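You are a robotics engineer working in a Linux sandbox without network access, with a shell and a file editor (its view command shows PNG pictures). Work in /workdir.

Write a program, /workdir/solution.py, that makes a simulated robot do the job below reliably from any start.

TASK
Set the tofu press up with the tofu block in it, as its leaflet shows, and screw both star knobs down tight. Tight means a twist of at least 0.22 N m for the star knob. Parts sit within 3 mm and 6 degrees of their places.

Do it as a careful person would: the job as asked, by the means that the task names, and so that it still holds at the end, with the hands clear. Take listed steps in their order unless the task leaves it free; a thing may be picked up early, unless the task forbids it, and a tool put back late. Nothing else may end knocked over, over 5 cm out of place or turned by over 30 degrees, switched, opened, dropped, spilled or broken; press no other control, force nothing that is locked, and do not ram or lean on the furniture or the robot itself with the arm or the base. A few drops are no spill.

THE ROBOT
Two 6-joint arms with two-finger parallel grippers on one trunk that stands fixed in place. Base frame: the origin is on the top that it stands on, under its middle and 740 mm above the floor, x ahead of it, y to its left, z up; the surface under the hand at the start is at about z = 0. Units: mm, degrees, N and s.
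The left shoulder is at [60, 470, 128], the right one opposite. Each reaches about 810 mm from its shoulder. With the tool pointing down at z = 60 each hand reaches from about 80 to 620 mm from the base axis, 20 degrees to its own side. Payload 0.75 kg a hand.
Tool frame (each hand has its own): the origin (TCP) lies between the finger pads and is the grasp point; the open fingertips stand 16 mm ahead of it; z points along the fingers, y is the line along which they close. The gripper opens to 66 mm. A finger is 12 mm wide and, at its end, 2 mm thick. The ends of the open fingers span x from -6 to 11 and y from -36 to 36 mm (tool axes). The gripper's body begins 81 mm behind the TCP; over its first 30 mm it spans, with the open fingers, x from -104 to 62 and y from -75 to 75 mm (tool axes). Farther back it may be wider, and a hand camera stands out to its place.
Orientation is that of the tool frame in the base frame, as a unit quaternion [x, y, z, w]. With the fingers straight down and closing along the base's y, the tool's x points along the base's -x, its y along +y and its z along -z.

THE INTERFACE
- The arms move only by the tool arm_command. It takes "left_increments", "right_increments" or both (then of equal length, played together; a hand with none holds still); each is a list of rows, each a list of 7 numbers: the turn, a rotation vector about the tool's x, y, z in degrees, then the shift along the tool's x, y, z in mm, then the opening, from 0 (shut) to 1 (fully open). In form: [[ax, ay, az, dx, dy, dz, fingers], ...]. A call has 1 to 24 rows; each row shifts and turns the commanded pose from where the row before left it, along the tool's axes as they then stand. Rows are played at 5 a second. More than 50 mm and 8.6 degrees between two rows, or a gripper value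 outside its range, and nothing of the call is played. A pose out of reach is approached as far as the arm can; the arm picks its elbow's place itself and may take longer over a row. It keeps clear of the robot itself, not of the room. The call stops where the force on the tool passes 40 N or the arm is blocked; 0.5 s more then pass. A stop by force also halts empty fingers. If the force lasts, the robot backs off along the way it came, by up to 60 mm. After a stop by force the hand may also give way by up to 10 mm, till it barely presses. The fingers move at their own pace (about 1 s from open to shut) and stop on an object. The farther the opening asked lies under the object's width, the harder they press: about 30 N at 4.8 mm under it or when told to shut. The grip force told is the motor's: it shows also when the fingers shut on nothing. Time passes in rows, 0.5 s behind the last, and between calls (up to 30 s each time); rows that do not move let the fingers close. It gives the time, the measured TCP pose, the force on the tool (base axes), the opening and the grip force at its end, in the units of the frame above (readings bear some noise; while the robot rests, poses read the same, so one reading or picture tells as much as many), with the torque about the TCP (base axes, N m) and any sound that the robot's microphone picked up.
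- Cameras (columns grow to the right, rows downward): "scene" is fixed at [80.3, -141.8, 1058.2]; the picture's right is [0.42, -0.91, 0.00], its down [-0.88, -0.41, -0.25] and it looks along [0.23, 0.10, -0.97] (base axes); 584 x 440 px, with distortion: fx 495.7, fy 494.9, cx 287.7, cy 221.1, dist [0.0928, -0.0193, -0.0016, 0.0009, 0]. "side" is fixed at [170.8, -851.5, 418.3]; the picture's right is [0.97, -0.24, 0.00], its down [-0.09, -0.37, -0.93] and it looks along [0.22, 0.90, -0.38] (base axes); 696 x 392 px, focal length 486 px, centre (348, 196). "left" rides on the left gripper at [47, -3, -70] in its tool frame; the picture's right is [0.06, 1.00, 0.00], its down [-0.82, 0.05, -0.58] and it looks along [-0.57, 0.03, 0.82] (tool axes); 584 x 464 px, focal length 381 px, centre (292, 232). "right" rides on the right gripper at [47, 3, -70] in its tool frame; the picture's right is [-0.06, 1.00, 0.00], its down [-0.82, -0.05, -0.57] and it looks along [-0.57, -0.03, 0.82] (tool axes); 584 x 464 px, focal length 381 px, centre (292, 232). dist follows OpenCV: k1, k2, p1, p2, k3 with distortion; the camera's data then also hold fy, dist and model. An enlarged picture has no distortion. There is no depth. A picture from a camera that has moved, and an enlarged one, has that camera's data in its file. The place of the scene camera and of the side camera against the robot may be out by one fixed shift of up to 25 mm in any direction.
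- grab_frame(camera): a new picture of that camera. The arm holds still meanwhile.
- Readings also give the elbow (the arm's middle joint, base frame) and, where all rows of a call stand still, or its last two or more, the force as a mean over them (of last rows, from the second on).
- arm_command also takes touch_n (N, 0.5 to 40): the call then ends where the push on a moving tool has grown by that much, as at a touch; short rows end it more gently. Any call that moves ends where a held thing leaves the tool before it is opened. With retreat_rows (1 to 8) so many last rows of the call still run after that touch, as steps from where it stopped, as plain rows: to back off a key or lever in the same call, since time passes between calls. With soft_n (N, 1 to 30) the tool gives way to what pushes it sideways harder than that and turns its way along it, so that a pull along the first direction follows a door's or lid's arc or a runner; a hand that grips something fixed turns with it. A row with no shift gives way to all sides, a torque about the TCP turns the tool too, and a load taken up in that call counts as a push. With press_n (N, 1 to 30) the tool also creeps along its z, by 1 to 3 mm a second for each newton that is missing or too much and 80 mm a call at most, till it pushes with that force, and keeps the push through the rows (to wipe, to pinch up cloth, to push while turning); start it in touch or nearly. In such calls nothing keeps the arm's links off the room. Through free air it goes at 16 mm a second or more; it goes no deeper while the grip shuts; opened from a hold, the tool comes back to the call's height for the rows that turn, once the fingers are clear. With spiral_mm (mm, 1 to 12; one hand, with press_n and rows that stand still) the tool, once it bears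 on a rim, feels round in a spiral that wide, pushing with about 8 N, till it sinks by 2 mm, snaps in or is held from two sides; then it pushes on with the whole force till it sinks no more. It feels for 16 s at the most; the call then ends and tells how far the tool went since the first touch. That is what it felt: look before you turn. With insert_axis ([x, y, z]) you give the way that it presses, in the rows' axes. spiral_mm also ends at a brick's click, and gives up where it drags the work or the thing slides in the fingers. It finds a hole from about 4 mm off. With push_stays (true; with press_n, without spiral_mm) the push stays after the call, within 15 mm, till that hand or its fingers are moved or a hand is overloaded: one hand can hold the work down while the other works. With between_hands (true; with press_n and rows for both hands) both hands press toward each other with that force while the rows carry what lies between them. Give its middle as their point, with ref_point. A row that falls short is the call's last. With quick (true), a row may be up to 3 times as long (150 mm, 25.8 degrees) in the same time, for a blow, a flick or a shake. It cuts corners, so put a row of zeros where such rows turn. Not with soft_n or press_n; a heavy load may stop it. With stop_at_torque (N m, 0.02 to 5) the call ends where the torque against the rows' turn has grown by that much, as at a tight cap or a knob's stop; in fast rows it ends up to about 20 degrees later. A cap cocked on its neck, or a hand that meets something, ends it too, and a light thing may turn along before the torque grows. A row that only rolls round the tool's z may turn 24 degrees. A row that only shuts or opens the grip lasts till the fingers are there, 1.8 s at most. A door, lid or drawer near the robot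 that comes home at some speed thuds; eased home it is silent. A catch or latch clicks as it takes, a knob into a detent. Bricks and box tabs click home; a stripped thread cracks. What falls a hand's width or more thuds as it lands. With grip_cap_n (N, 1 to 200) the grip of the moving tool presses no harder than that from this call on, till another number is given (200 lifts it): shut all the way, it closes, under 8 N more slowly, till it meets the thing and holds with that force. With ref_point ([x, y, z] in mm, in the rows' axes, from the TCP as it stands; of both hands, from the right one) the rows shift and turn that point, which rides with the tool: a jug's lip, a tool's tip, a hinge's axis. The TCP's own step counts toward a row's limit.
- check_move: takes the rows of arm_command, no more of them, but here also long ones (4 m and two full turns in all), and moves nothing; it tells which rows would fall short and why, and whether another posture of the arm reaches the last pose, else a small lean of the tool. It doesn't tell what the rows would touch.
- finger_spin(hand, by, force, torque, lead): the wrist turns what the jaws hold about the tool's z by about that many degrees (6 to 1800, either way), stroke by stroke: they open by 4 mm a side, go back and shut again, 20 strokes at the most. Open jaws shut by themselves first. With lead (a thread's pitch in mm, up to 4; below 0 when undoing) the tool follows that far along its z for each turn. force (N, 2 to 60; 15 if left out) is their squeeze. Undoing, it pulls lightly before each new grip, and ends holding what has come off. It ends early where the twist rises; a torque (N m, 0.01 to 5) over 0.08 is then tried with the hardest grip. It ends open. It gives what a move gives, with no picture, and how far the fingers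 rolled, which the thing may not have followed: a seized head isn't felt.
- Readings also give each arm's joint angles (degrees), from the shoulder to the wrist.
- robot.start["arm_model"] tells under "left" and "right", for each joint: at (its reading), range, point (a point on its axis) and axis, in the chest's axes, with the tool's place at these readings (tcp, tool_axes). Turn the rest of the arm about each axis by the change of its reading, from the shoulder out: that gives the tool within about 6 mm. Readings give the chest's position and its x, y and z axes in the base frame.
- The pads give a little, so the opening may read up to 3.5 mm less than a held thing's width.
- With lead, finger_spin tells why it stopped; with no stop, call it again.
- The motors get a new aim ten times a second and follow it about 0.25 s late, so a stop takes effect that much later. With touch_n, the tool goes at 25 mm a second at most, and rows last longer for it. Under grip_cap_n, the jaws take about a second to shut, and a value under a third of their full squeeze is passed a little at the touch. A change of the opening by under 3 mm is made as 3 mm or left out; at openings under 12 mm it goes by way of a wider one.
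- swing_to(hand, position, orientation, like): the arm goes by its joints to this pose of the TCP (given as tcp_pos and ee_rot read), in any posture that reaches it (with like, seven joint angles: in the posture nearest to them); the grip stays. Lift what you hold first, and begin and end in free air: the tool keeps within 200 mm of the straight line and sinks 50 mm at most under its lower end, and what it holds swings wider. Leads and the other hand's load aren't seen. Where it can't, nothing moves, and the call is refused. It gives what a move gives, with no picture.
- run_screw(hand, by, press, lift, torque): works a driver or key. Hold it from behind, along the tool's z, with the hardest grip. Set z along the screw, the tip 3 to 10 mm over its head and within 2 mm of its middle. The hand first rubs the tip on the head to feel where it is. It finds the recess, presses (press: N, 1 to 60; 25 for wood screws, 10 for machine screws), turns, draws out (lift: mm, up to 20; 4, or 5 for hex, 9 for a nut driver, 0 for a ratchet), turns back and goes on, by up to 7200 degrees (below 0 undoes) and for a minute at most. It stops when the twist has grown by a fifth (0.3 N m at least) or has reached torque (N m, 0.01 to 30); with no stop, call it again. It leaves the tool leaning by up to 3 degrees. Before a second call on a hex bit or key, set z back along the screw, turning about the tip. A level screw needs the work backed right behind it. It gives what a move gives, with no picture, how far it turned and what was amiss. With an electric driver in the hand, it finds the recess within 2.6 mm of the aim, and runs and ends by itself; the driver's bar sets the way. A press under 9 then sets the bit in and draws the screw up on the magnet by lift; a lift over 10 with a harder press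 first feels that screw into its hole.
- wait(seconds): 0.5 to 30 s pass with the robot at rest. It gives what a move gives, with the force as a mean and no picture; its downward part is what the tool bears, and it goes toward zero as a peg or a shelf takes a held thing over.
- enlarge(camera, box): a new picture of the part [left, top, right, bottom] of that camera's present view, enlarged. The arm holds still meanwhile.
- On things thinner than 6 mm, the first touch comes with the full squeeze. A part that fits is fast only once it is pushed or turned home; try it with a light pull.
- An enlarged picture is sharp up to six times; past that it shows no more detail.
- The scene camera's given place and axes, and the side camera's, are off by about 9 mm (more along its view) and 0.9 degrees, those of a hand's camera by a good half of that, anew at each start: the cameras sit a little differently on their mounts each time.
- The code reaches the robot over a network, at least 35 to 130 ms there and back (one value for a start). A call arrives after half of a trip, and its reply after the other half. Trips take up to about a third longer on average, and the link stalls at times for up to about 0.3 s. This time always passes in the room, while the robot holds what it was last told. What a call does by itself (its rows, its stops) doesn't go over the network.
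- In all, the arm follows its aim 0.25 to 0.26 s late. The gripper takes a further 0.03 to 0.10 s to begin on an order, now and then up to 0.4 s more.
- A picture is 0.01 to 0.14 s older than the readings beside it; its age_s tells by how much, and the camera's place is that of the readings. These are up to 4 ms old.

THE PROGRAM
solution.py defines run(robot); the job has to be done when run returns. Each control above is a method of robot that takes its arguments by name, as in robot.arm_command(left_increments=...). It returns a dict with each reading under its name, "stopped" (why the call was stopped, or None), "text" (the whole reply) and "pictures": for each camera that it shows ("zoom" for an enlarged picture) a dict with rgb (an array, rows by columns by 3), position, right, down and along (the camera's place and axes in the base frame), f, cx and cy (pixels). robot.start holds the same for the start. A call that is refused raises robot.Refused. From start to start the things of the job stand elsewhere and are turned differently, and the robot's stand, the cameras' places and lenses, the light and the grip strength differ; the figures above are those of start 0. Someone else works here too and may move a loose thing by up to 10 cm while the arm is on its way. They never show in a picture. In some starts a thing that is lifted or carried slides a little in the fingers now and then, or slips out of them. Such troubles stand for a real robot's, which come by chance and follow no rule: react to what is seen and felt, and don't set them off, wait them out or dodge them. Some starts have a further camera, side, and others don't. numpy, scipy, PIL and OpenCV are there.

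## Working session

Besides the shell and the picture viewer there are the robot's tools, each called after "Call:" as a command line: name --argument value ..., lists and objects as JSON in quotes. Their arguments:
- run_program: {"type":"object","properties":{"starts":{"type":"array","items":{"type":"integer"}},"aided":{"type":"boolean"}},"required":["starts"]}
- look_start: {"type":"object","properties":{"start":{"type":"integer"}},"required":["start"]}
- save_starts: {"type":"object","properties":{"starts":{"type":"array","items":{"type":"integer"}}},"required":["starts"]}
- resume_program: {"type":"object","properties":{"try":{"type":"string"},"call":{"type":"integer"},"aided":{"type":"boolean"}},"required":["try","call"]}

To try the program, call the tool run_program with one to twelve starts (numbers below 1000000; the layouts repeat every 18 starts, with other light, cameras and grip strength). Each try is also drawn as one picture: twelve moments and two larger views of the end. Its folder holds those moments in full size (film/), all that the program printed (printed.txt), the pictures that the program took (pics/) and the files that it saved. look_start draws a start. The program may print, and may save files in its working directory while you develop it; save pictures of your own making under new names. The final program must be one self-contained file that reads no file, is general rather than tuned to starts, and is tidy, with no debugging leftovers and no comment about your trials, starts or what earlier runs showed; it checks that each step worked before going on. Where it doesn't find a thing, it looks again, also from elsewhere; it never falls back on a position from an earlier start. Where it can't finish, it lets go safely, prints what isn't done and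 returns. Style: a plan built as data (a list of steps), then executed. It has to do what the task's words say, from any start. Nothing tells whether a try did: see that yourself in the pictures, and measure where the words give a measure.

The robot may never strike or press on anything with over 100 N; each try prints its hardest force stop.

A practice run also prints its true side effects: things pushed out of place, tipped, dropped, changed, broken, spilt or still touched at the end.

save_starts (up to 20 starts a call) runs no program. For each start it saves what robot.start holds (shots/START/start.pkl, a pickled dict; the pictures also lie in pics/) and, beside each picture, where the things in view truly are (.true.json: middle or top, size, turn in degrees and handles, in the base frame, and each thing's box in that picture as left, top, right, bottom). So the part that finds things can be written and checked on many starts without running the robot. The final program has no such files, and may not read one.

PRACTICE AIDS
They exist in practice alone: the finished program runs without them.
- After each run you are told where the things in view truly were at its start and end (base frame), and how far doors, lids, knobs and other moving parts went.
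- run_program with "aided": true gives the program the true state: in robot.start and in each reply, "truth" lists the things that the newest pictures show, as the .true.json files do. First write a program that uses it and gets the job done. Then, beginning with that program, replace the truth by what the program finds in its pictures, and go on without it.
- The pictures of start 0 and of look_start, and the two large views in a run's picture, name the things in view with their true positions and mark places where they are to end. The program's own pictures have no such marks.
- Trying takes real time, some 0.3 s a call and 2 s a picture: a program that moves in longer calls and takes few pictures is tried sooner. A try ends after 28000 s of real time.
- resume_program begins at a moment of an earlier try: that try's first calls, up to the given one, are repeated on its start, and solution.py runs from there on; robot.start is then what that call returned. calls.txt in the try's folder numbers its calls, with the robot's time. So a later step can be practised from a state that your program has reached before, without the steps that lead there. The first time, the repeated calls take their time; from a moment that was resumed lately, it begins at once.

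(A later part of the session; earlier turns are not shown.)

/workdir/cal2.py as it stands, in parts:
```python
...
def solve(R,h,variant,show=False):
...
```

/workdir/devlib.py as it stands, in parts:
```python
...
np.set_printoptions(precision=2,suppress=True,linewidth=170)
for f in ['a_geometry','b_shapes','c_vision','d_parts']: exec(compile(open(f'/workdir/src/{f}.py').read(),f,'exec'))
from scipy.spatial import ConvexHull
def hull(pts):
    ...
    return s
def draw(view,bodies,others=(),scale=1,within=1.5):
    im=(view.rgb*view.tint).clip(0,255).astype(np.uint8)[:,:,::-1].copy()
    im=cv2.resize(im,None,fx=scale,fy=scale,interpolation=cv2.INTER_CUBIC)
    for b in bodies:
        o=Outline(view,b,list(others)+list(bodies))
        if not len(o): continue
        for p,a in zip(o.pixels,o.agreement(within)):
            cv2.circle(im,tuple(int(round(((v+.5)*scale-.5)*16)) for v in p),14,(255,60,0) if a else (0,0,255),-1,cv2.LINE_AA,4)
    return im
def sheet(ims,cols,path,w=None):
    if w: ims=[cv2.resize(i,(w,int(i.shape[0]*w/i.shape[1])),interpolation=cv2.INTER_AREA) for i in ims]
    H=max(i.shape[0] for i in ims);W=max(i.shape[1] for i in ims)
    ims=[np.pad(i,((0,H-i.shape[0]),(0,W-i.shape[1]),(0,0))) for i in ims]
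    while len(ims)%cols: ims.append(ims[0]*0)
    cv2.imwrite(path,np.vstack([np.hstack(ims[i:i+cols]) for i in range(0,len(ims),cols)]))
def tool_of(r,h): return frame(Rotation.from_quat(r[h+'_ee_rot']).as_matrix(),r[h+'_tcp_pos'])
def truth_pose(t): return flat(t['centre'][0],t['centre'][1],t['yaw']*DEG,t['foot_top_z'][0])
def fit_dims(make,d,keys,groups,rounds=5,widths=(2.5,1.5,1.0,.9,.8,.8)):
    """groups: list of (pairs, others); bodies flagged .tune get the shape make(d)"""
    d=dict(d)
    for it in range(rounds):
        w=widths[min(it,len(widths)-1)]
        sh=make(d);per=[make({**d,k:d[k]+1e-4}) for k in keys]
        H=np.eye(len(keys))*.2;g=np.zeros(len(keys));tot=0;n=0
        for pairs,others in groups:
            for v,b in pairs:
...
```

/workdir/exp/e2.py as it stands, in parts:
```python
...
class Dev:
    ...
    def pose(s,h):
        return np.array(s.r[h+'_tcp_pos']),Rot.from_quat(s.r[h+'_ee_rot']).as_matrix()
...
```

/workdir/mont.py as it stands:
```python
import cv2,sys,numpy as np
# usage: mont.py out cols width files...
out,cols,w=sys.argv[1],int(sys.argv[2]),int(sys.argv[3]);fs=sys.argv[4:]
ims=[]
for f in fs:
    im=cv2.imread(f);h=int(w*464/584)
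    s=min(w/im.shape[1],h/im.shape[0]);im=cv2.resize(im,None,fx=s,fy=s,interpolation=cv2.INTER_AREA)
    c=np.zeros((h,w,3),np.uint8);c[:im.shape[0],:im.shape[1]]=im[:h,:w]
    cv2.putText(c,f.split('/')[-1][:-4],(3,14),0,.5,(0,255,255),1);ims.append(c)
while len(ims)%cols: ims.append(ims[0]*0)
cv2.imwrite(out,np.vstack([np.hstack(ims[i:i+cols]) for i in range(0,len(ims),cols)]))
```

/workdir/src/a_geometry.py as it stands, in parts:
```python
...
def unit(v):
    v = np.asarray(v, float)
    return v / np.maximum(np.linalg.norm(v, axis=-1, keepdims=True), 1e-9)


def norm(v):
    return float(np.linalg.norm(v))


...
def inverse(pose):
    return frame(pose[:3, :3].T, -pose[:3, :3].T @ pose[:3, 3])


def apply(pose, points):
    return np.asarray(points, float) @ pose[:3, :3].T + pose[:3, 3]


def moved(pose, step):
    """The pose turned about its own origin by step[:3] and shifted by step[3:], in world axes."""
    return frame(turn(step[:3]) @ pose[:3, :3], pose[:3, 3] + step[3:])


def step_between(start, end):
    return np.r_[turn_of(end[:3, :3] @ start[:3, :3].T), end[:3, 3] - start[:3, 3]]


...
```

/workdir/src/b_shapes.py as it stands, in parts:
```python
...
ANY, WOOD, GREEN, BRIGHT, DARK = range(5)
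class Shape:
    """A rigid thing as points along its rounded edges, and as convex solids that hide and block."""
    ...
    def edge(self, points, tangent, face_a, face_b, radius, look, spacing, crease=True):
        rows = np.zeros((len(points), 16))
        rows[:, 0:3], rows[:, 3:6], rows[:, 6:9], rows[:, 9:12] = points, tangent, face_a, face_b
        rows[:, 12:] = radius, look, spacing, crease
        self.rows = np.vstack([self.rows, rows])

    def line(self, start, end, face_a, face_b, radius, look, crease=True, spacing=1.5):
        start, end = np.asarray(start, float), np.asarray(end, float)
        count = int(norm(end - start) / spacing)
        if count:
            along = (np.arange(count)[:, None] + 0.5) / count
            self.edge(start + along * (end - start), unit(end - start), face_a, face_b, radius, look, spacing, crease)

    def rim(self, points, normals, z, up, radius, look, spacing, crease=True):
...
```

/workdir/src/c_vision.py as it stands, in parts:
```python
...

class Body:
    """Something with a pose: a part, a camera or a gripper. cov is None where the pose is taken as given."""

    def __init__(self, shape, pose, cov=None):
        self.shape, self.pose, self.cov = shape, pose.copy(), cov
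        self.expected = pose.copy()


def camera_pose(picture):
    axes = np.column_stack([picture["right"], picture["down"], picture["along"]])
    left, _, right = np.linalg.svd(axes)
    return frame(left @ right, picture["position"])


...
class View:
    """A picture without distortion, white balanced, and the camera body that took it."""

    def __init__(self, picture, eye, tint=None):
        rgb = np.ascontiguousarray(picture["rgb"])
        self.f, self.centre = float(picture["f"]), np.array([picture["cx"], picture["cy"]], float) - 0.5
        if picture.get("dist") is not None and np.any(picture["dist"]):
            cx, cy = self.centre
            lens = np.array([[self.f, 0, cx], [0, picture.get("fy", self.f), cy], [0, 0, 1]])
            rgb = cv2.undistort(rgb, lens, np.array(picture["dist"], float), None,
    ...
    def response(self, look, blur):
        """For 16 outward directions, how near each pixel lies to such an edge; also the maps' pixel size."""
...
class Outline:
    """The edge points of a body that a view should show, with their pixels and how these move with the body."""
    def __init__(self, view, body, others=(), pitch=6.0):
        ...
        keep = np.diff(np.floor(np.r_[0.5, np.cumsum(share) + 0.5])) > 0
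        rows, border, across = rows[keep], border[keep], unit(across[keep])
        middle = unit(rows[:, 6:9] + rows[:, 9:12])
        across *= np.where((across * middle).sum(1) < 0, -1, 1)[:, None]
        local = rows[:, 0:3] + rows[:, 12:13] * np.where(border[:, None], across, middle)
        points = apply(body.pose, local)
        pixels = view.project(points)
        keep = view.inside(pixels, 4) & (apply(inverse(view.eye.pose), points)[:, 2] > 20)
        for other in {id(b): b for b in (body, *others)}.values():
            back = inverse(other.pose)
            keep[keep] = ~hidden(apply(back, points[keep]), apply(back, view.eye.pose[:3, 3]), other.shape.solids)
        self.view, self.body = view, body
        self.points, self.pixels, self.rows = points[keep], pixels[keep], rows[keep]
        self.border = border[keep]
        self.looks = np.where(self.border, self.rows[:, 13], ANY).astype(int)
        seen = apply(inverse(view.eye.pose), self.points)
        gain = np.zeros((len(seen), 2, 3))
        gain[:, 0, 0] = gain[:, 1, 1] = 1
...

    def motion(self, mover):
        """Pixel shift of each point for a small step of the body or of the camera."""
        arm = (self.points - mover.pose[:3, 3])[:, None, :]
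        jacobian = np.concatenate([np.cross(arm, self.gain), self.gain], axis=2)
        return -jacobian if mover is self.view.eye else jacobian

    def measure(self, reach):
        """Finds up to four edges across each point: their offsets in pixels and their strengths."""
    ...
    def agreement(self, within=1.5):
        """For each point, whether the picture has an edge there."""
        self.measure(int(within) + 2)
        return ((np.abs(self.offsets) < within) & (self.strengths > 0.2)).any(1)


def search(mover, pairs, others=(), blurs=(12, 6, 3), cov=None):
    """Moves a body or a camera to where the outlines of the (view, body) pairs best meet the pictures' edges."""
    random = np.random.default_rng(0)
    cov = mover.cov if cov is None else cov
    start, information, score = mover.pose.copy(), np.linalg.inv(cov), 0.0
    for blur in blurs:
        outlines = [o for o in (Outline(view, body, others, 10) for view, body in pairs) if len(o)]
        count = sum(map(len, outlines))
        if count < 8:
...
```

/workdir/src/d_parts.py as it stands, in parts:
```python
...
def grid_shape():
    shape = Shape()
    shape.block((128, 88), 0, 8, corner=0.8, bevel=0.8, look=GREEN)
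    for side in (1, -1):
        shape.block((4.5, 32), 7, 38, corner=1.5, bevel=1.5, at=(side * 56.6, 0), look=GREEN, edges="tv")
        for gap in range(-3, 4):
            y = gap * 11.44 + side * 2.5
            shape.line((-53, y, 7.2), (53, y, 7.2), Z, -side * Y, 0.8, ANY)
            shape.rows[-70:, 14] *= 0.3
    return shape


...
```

View /workdir/tmp/m.png

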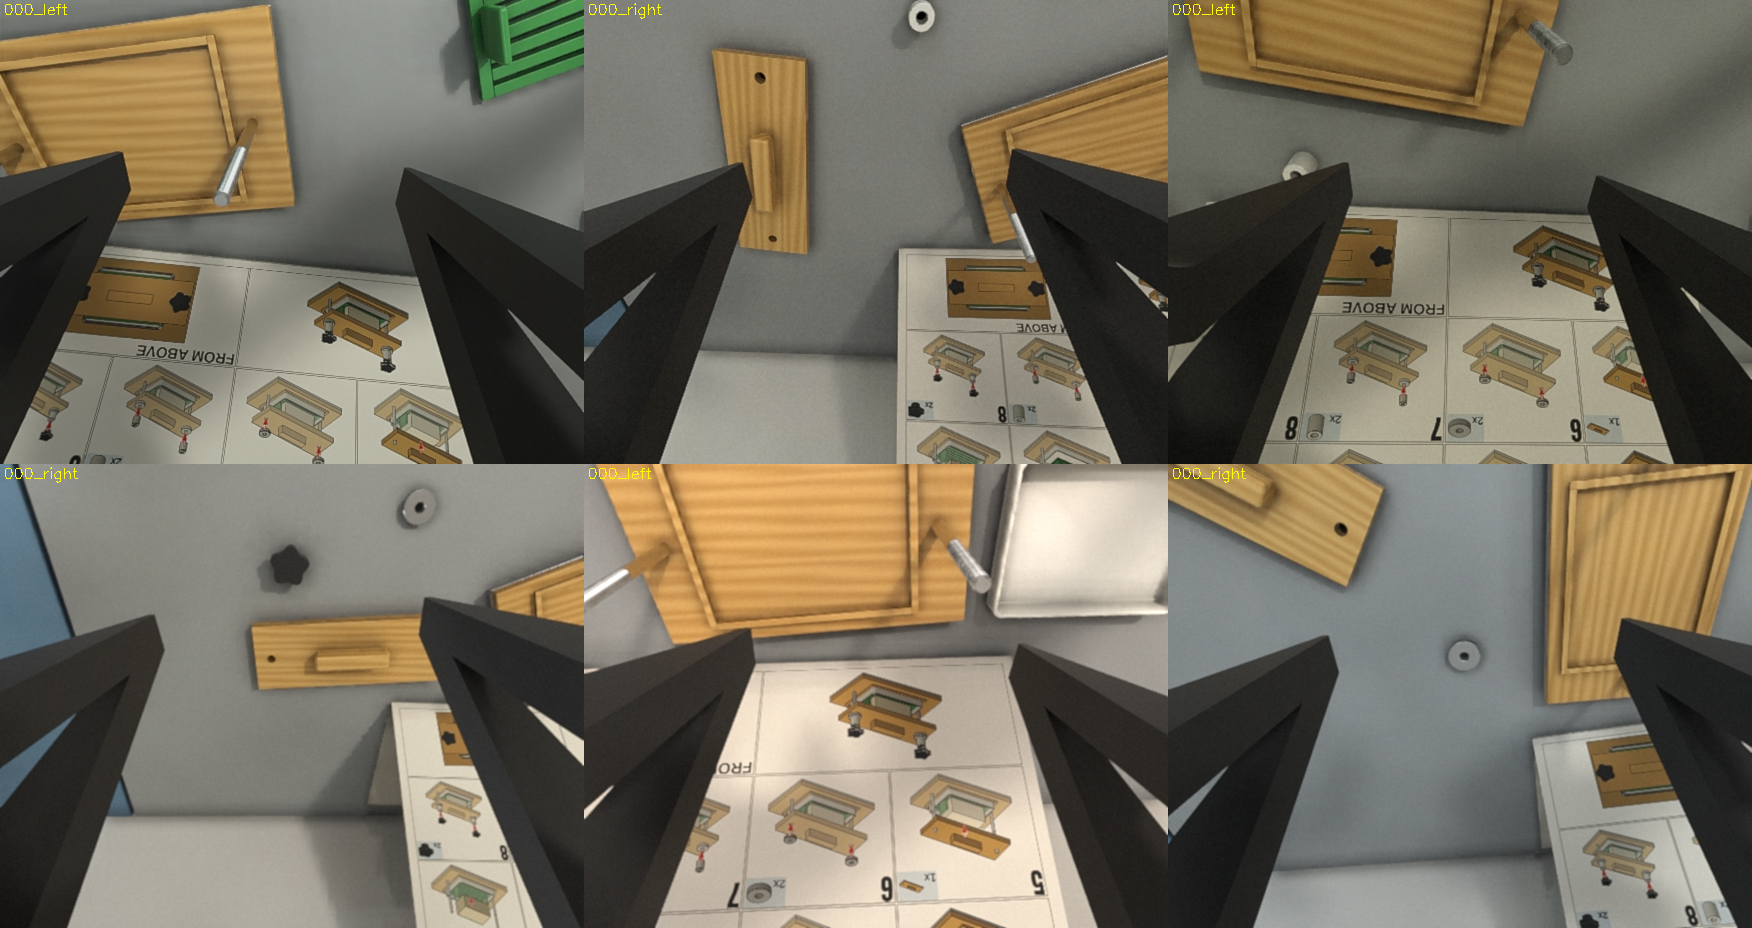

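```bash
cd /workdir && cat > fing.py <<'E'
from devlib import *
from scipy.optimize import least_squares
obs=[]
for i in range(18):
    s=pickle.load(open(f'shots/{i}/start.pkl','rb'))
    for h in ('left','right'):
        p=s['pictures'][h];tool=tool_of(s,h);cam=inverse(tool)@camera_pose(p)
        g=p['rgb'].astype(np.float32).max(2)
        m=(cv2.GaussianBlur(g,(0,0),.7)<88).astype(np.uint8)
        m=cv2.morphologyEx(m,cv2.MORPH_OPEN,np.ones((3,3)))
        n,lab=cv2.connectedComponents(m);out=[]
        for sg,seed in((-1,(400,3)),(1,(400,580))):
            k=lab[seed]
            if not k: out=None;break
            c=max(cv2.findContours((lab==k).astype(np.uint8),cv2.RETR_EXTERNAL,cv2.CHAIN_APPROX_NONE)[0],key=len)
            a=cv2.approxPolyDP(c,2.5,True)[:,0].astype(float)
            if sg>0: a[:,0]=583-a[:,0]
            B=np.argmax(a[:,0]);
            pts=a[(B+np.arange(-2,3))%len(a)]
            if pts[0,1]>pts[-1,1]: pts=pts[::-1]
            if pts[1,1]>pts[2,1]: out=None;break
            pts=pts[:4]
            if sg>0: pts[:,0]=583-pts[:,0]
            # subpixel lines
            L=[]
            for u,v in zip(pts[:-1],pts[1:]):
                t=unit(v-u);nn=t[::-1]*[1,-1];ss=np.linspace(.15,.85,25)[:,None]*(v-u)+u
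                st=np.arange(-5,5.01,.25);pr=cv2.remap(cv2.GaussianBlur(g,(0,0),.7),(ss[:,None]+st[:,None]*nn).astype(np.float32),None,cv2.INTER_CUBIC)
                d=np.abs(np.gradient(pr,axis=1));w=(d-.6*d.max(1,keepdims=True)).clip(0)+1e-9
                q=ss+((w*st).sum(1)/w.sum(1))[:,None]*nn
                l=cv2.fitLine(q.astype(np.float32),cv2.DIST_HUBER,0,.01,.01)[:,0]
                L.append([l[2:]+l[:2]*((e-l[2:])@l[:2]) for e in (q[0],q[-1])])
            if not(25<norm(pts[1]-pts[2])<55 and norm(pts[2]-pts[3])>150 and norm(pts[0]-pts[1])>70): out=None;break
            out.append((sg,np.array(L)))
        if out: obs.append((i,h,cam,p['f'],np.array([p['cx'],p['cy']])-.5,out,s[h+'_finger_gap']))
print(len(obs))
def model(x):
    # three lines: back edge (A0->A1), tip (T0->T1), inner front edge (B0->B1); y measured outward from the inner face
    return np.array([[[x[0],x[1],16],[x[2],x[3],-24]],[[x[4],0,x[5]],[x[6],0,x[7]]],[[x[8],0,16],[x[9],x[10],-24]]])
x0=np.array([-6,2,-15,15,-6,16,6,16,6,15,0.])
def res(x):
    M=model(x[:11]);r=[(x[:11]-x0)/np.array([3,1,10,10,1e-3,.3,1e-3,.3,3,10,.5])]
    for k,(i,h,cam,f,c,out,gap) in enumerate(obs):
        e=x[11+6*k:17+6*k];r.append(e/np.array([.4]*3+[5]*3));C=inverse(moved(cam,np.r_[e[:3]*DEG,e[3:]]))
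        for sg,L in out:
            P=M.copy();P[...,1]=sg*(P[...,1]+33)
            q=apply(C,P);q=f*q[...,:2]/q[...,2:]+c
            nn=unit(q[:,1]-q[:,0])[:,::-1]*[1,-1]
            r.append((((L-q[:,:1])*nn[:,None]).sum(2)).ravel()/.3)
    return np.concatenate(r)
s=least_squares(res,np.r_[x0,np.zeros(6*len(obs))],loss='soft_l1')
print(model(s.x[:11]));E=s.x[11:].reshape(-1,6);print(E.mean(0),E.std(0));print(E[:12]);r=res(s.x)[11:].reshape(-1,18)[:,6:]*.3;print(r.mean(0),r.std(0))
E
python3 fing.py; python3 mont.py tmp/m.png 3 600 runs/004_start0/pics/0{04,06,07,08,09,10}_zoom.png
```

```text
3
[[[  5.05   2.17  16.  ]
  [ 15.73  12.18 -24.  ]]

 [[ -6.     0.    16.  ]
  [  6.     0.    15.98]]

 [[ -4.75   0.    16.  ]
  [-11.69   0.29 -24.  ]]]
[ 0.12 -0.08  0.05 -0.   -1.11 -0.52] [0.47 0.36 0.03 1.02 0.65 1.18]
[[-0.51  0.23  0.05  1.44 -0.21 -1.82]
 [ 0.63 -0.58  0.08 -0.7  -1.39 -0.78]
 [ 0.23  0.13  0.01 -0.74 -1.72  1.04]]
[ 0.01 -0.02  0.02 -0.03 -0.   -0.01  0.02 -0.02  0.   -0.01 -0.   -0.01] [0.08 0.13 0.02 0.05 0.15 0.06 0.02 0.02 0.06 0.08 0.05 0.02]
```

View /workdir/tmp/m.png

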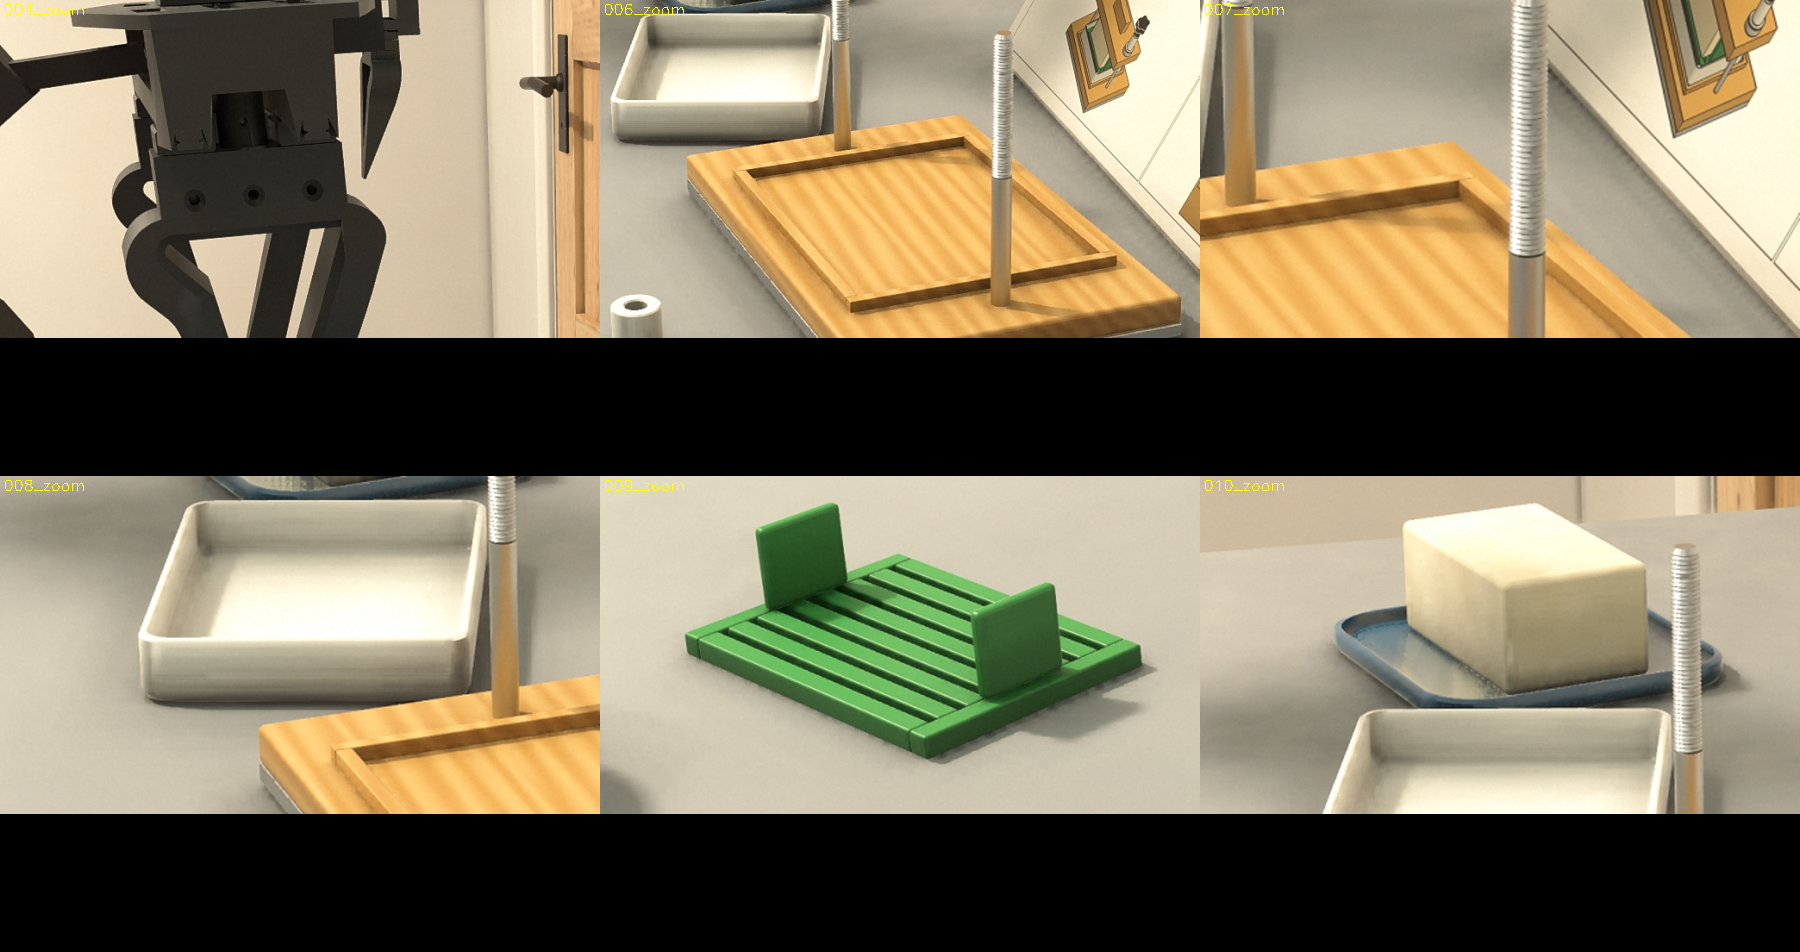

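```bash
cd /workdir && mkdir -p old && cp -r src devlib.py old/ && python3 - <<'E'
s=open('src/c_vision.py').read()
a=s.index('class Body:');b=s.index('def camera_pose')
s=s[:a]+'''class Body:
    """A shape at a pose."""

    def __init__(self, shape, pose):
        self.shape, self.pose = shape, pose


'''+s[b:]
s=s.replace('"""A picture without distortion, white balanced, and the camera body that took it."""','"""A picture without distortion, white balanced, and the camera that took it."""')
s=s.replace('''    def motion(self, mover):
        """Pixel shift of each point for a small step of the body or of the camera."""
        arm = (self.points - mover.pose[:3, 3])[:, None, :]
        jacobian = np.concatenate([np.cross(arm, self.gain), self.gain], axis=2)
        return -jacobian if mover is self.view.eye else jacobian
''','''    def motion(self):
        """Pixel shift of each point for a small step of the body."""
        arm = (self.points - self.body.pose[:3, 3])[:, None, :]
        return np.concatenate([np.cross(arm, self.gain), self.gain], axis=2)
''')
s=s.replace('''        for other in {id(b): b for b in (body, *others)}.values():
''','''        for other in (body, *others):
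''')
a=s.index('def search(')
s=s[:a]+'''def search(body, views, others, cov, blurs, seed=0):
    """Moves the body, by about as much as cov allows, to where its outlines best meet the pictures' edges."""
    random = np.random.default_rng(seed)
    start, information = body.pose, np.linalg.inv(cov)
    for blur in blurs:
        outlines = [o for o in (Outline(view, body, others, 8) for view in views) if len(o)]
        count = sum(map(len, outlines))
        if count < 8:
            return
        thin = count // 200 + 1
        groups = []
        for o in outlines:
            bins = np.round(np.arctan2(o.normals[:, 1], o.normals[:, 0]) * 8 / np.pi).astype(int) % 16
            jacobian = o.motion()
            for look in {ANY, *o.looks}:
                pick = np.flatnonzero((o.looks == look) | (look == ANY))[::thin]
                maps, cell = o.view.response(look, blur)
                weight = min(1.0, 4 / blur) if look == ANY else 1.0
                groups.append((maps, bins[pick, None], o.pixels[pick] / cell + 1.5, jacobian[pick] / cell, weight))
        total = sum(len(g[1]) * g[4] for g in groups)
        mean, so_far = np.zeros(6), step_between(start, body.pose)
        for _ in range(5):
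            steps = random.standard_normal((600, 6)) @ np.linalg.cholesky(cov + 1e-14 * np.eye(6)).T + mean
            steps[0] = mean
            scores = -0.003 * (((steps + so_far) @ information) * (steps + so_far)).sum(1)
            for maps, bins, pixels, jacobian, weight in groups:
                spots = (pixels[:, :, None] + jacobian @ steps.T).astype(np.int32)
                scores += maps[bins, spots[:, 1].clip(0, maps.shape[1] - 1),
                               spots[:, 0].clip(0, maps.shape[2] - 1)].sum(0) * weight / total
            elite = steps[np.argsort(-scores)[:30]]
            mean = elite[:10].mean(0)
            cov = 0.15 * cov + 1.2 * (elite - mean).T @ (elite - mean) / len(elite)
        body.pose = moved(body.pose, mean)
        cov = 2 * cov + 0.004 * np.linalg.inv(information)


def refine(body, views, others, expected, cov, widths):
    """Fits the body to the edges near its outlines and gives the covariance that is left."""
    normal = prior = np.linalg.inv(cov)
    for width in widths:
        outlines = [o for o in (Outline(view, body, others) for view in views) if len(o)]
        if not outlines:
            break
        for o in outlines:
            o.measure(int(2.5 * width) + 1)
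        jacobian = np.vstack([np.einsum("ni,nij->nj", o.normals, o.motion()) for o in outlines])
        offsets, strengths = np.vstack([o.offsets for o in outlines]), np.vstack([o.strengths for o in outlines])
        trust = np.concatenate([np.where(o.telling, 1.0, np.where(o.border, 1.0, 0.4) * min(1.0, 1.5 / width))
                                for o in outlines])[:, None] / np.clip(width, 2, 3) ** 2
        pull, step = prior @ step_between(body.pose, expected), np.zeros(6)
        for _ in range(6):
            likely = strengths * np.exp(-0.5 * ((offsets - (jacobian @ step)[:, None]) / width) ** 2)
            weights = likely / (likely.sum(1, keepdims=True) + 0.15) * trust
            normal = prior + jacobian.T @ (jacobian * weights.sum(1)[:, None])
            step = np.linalg.solve(normal, pull + jacobian.T @ (weights * offsets).sum(1))
        body.pose = moved(body.pose, step)
    return np.linalg.inv(normal)


def support(body, views, others):
    """The share of the outline points that lie on an edge, and how many points there are."""
    outlines = [Outline(view, body, others) for view in views]
    hits = np.concatenate([np.zeros(0, bool)] + [o.agreement() for o in outlines if len(o)])
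    return (float(hits.mean()) if len(hits) else 0.0), len(hits)


class Fit:
    """The best match of a shape to the views, given where it is expected and how surely."""

    def __init__(self, shape, expected, cov, views, others=(), tries=2):
        self.expected, self.prior = expected, cov
        self.pose, self.cov, self.share, self.count, self.surprise = expected, cov, 0.0, 0, 0.0
        outlines = [o for o in (Outline(view, Body(shape, expected), others, 12) for view in views) if len(o)]
        if not outlines:
            return
        motion = np.vstack([o.motion() for o in outlines])
        doubt = np.sqrt(np.einsum("nij,jk,nik->n", motion, cov, motion).mean() / 2)
        blurs = [blur for blur in (24, 12, 6) if doubt > 0.9 * blur] + [3]
        best = -np.inf
        for seed in range(tries + 1):
            body = Body(shape, expected)
            if seed:
                search(body, views, others, 2 * cov, blurs[(seed - 1) % 2:] or blurs, seed)
            elif doubt > 8:
                continue
            fitted = refine(body, views, others, expected, cov, (4, 2.5, 1.5, 1.0))
            share, count = support(body, views, others)
            step = step_between(expected, body.pose)
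            surprise = float(step @ np.linalg.solve(cov, step))
            merit = share * count / (count + 15) - 0.003 * surprise
            if merit > best:
                best, self.pose, self.cov = merit, body.pose, fitted
                self.share, self.count, self.surprise = share, count, surprise
            if self.share > 0.8 and self.surprise < 15:
                break
'''
open('src/c_vision.py','w').write(s)
s=open('src/d_parts.py').read()
s=s.replace('''            shape.line((-53, y, 7.2), (53, y, 7.2), Z, -side * Y, 0.8, ANY)
            shape.rows[-70:, 14] *= 0.3
''','''            shape.line((-53, y, 7.2), (53, y, 7.2), Z, -side * Y, 0.8, ANY, weight=0.3)
''')
open('src/d_parts.py','w').write(s)
s=open('src/b_shapes.py').read()
s=s.replace('crease=True, spacing=1.5):\n        start','crease=True, spacing=1.5, weight=1.0):\n        start').replace('''            self.edge(start + along * (end - start), unit(end - start), face_a, face_b, radius, look, spacing, crease)''','''            self.edge(start + along * (end - start), unit(end - start), face_a, face_b, radius, look,
                      spacing * weight, crease)''')
open('src/b_shapes.py','w').write(s)
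s=open('devlib.py').read()
s=s[:s.index('def fit_dims')]
s=s.replace("for f in ['a_geometry','b_shapes','c_vision','d_parts']: exec(compile(open(f'/workdir/src/{f}.py').read(),f,'exec'))","for f in sorted(glob.glob('/workdir/src/*.py')): exec(compile(open(f).read(),f,'exec'))")
a=s.index('from scipy.spatial import ConvexHull');b=s.index('def draw')
s=s[:a]+s[b:]
s=s.replace("o=Outline(view,b,list(others)+list(bodies))","o=Outline(view,b,[x for x in list(others)+list(bodies) if x is not b])")
open('devlib.py','w').write(s)
E
cat > fing.py <<'E'
from devlib import *
from scipy.optimize import least_squares
def model(x): return np.array([[[x[0],x[1],16],[x[2],x[3],-24]],[[x[4],x[11],x[5]],[x[6],x[12],x[7]]],[[x[8],0,16],[x[9],x[10],-24]]])
x0=np.array([5.05,2.2,15.7,12.2,-6,16,6,16,-4.75,-11.7,0.3,0,0.])
def shape(x,gap=66):
    s=Shape();M=model(x);eye=np.array([47,0,-70.])
    for sg in(1,-1):
        for k,(a,b) in enumerate(M):
            a,b=[(p+[0,gap/2,0])*[1,sg,1] for p in (a,b)]
            out=[X,Z,-sg*Y][k];to=unit(eye-a);out=unit(out-to*(out@to));
            n=unit(np.cross(b-a,to));n*=np.sign(n@out)
            if k==1: a,b=a+(b-a)*.15,b+(a-b)*.15
            else: a=a+(b-a)*.04
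            s.line(a,b,unit(n+to),unit(n-to),0,DARK,spacing=.3,weight=2 if k==1 else 1)
    return s
obs=[];ims=[]
for i in range(18):
    s=pickle.load(open(f'shots/{i}/start.pkl','rb'))
    for h in ('left','right'):
        p=s['pictures'][h];tool=tool_of(s,h);cam=inverse(tool)@camera_pose(p)
        v=View(p,Body(None,cam));t=time.time()
        L=np.eye(6);L[3:,:3]=-np.cross(np.eye(3),-cam[:3,3])
        f=Fit(shape(x0),np.eye(4),L@np.diag(np.square([.5*DEG]*3+[5]*3))@L.T,[v])
        o=Outline(v,Body(shape(x0),f.pose),pitch=4);o.measure(3)
        print(i,h,round(f.share,2),f.count,round(f.surprise,1),(inverse(f.pose)@cam)[:3,3],cam[:3,3],p['f'],round(time.time()-t,2))
        ok=o.strengths[:,0]>.3
        k=np.where(abs(o.rows[:,3])>.9,1,np.where(o.rows[:,0]>0,0,2))
        if f.share>.6: obs.append((cam,v.f,v.centre,(o.pixels+o.normals*o.offsets[:,:1])[ok],k[ok],np.sign(o.rows[ok,1]),step_between(cam,inverse(f.pose)@cam)))
        ims.append(draw(v,[Body(shape(x0),f.pose)]))
sheet(ims[:12],4,'tmp/m.png',400)
def res(x):
    M=model(x[:13]);r=[(x[:13]-x0)/np.array([3,1,10,10,1e-3,.3,1e-3,.3,3,10,.5,.3,.3])]
    for n,(cam,f,c,px,k,sg,_) in enumerate(obs):
        e=x[13+6*n:19+6*n];r.append(e/np.array([.4]*3+[5]*3));C=inverse(moved(cam,np.r_[e[:3]*DEG,e[3:]]))
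        P=M[k].copy();P[...,1]=sg[:,None]*(P[...,1]+33)
        q=apply(C,P);q=f*q[...,:2]/q[...,2:]+c
        nn=unit(q[:,1]-q[:,0])[:,::-1]*[1,-1]
        r.append(((px-q[:,0])*nn).sum(1)/.5)
    return np.concatenate(r)
s=least_squares(res,np.r_[x0,np.concatenate([np.r_[o[-1][:3]/DEG,o[-1][3:]] for o in obs])],loss='soft_l1',max_nfev=30)
print(model(s.x[:13]));E=s.x[13:].reshape(-1,6);print(E.mean(0),E.std(0),np.median(abs(res(s.x)))*.5)
E
python3 fing.py
```

```text
0 left 0.98 101 0.8 [ 49.45  -3.29 -71.14] [ 46.94  -2.95 -70.18] 381.3 0.24
0 right 1.0 101 0.9 [ 49.12   3.01 -71.03] [ 47.65   2.9  -69.25] 381.3 0.24
1 left 0.97 101 5.3 [ 43.9    2.47 -66.92] [ 47.31  -2.99 -70.15] 381.3 0.24
1 right 0.98 104 13.9 [ 42.41   1.42 -57.85] [ 46.73   3.01 -69.76] 381.3 0.23
2 left 1.0 101 5.6 [ 40.89   0.29 -67.24] [ 47.27  -3.2  -70.1 ] 381.3 0.24
2 right 1.0 100 1.4 [ 43.86   2.05 -71.05] [ 46.98   3.12 -69.36] 381.3 0.23
3 left 0.97 95 2.9 [ 49.92  -5.44 -76.26] [ 47.14  -3.1  -70.17] 381.3 0.23
3 right 0.99 93 4.5 [ 49.11   6.98 -77.12] [ 47.39   3.18 -69.45] 381.3 0.23
4 left 1.0 99 7.4 [ 41.31   1.62 -67.41] [ 47.09  -2.76 -70.15] 381.3 0.23
4 right 0.99 97 3.7 [ 41.97   2.97 -72.2 ] [ 47.     2.78 -69.55] 381.3 0.24
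5 left 0.99 98 1.6 [ 46.47  -4.71 -71.37] [ 47.38  -2.95 -70.45] 381.3 0.24
5 right 0.98 100 1.6 [ 49.53  -0.06 -70.11] [ 47.44   2.58 -69.65] 381.3 0.24
6 left 1.0 102 3.1 [ 43.4   -1.17 -63.99] [ 46.9   -2.76 -70.17] 381.3 0.24
6 right 0.98 102 3.9 [ 42.74  -0.89 -63.06] [ 47.54   2.68 -69.75] 381.3 0.24
7 left 1.0 100 15.1 [ 38.43  -7.07 -61.76] [ 47.29  -2.59 -70.37] 381.3 0.26
7 right 1.0 101 3.3 [ 46.41   4.93 -69.46] [ 47.68   2.72 -69.85] 381.3 0.24
8 left 0.99 103 3.6 [ 50.42  -0.88 -65.79] [ 46.98  -3.3  -69.98] 381.3 0.24
8 right 0.99 96 6.0 [ 47.59  -0.77 -74.76] [ 47.38   3.18 -69.66] 381.3 0.24
9 left 0.99 100 0.3 [ 46.61  -4.79 -69.22] [ 47.25  -2.94 -70.36] 381.3 0.24
9 right 0.95 100 4.3 [ 41.14  -0.82 -66.63] [ 47.     3.42 -69.45] 381.3 0.24
10 left 1.0 95 2.9 [ 46.69  -6.39 -74.22] [ 47.19  -2.46 -70.05] 381.3 0.24
10 right 0.99 99 1.6 [ 47.19   4.42 -71.97] [ 47.29   2.27 -69.65] 381.3 0.24
11 left 0.99 99 1.1 [ 45.1   -2.65 -71.7 ] [ 47.25  -2.44 -70.16] 381.3 0.24
11 right 0.99 102 4.3 [ 45.39   6.83 -65.2 ] [ 47.19   2.71 -69.88] 381.3 0.24
12 left 1.0 98 4.6 [ 40.41   0.86 -68.77] [ 47.39  -2.75 -70.28] 381.3 0.24
12 right 1.0 101 3.7 [ 42.3    0.14 -63.28] [ 47.35   2.35 -69.76] 381.3 0.24
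13 left 0.96 101 3.2 [ 48.67  -5.89 -68.69] [ 47.44  -2.86 -69.88] 381.3 0.26
13 right 0.98 95 9.1 [ 43.6    3.41 -77.9 ] [ 47.24   2.99 -69.36] 381.3 0.25
14 left 0.91 97 2.5 [ 46.28   1.6  -73.1 ] [ 47.24  -2.9  -70.27] 381.3 0.25
14 right 0.98 102 8.2 [ 38.74   3.32 -60.84] [ 47.14   2.92 -69.85] 381.3 0.25
15 left 1.0 100 1.1 [ 45.45  -0.19 -68.09] [ 47.12  -2.75 -70.26] 381.3 0.25
15 right 1.0 94 4.7 [ 48.08  -1.01 -76.25] [ 47.54   3.25 -69.46] 381.3 0.25
16 left 0.99 100 2.0 [ 48.69  -1.89 -72.62] [ 47.15  -2.86 -70.28] 381.3 0.24
16 right 0.98 98 8.6 [ 40.55   2.87 -71.68] [ 47.48   2.98 -69.76] 381.3 0.25
17 left 0.99 100 4.8 [ 41.37   2.09 -68.87] [ 47.01  -2.95 -69.96] 381.3 0.24
17 right 0.99 101 5.7 [ 40.57   3.38 -64.34] [ 47.19   3.04 -69.46] 381.3 0.25
[[[  7.55   2.17  16.  ]
  [ 15.99  18.32 -24.  ]]

 [[ -6.    -0.19  15.63]
  [  6.     0.1   16.25]]

 [[ -2.3    0.    16.  ]
  [-16.23   3.74 -24.  ]]]
[-0.07  0.    0.03 -0.53  0.2   0.56] [0.36 0.32 0.48 3.85 3.48 4.81] 0.06335081118932706
```

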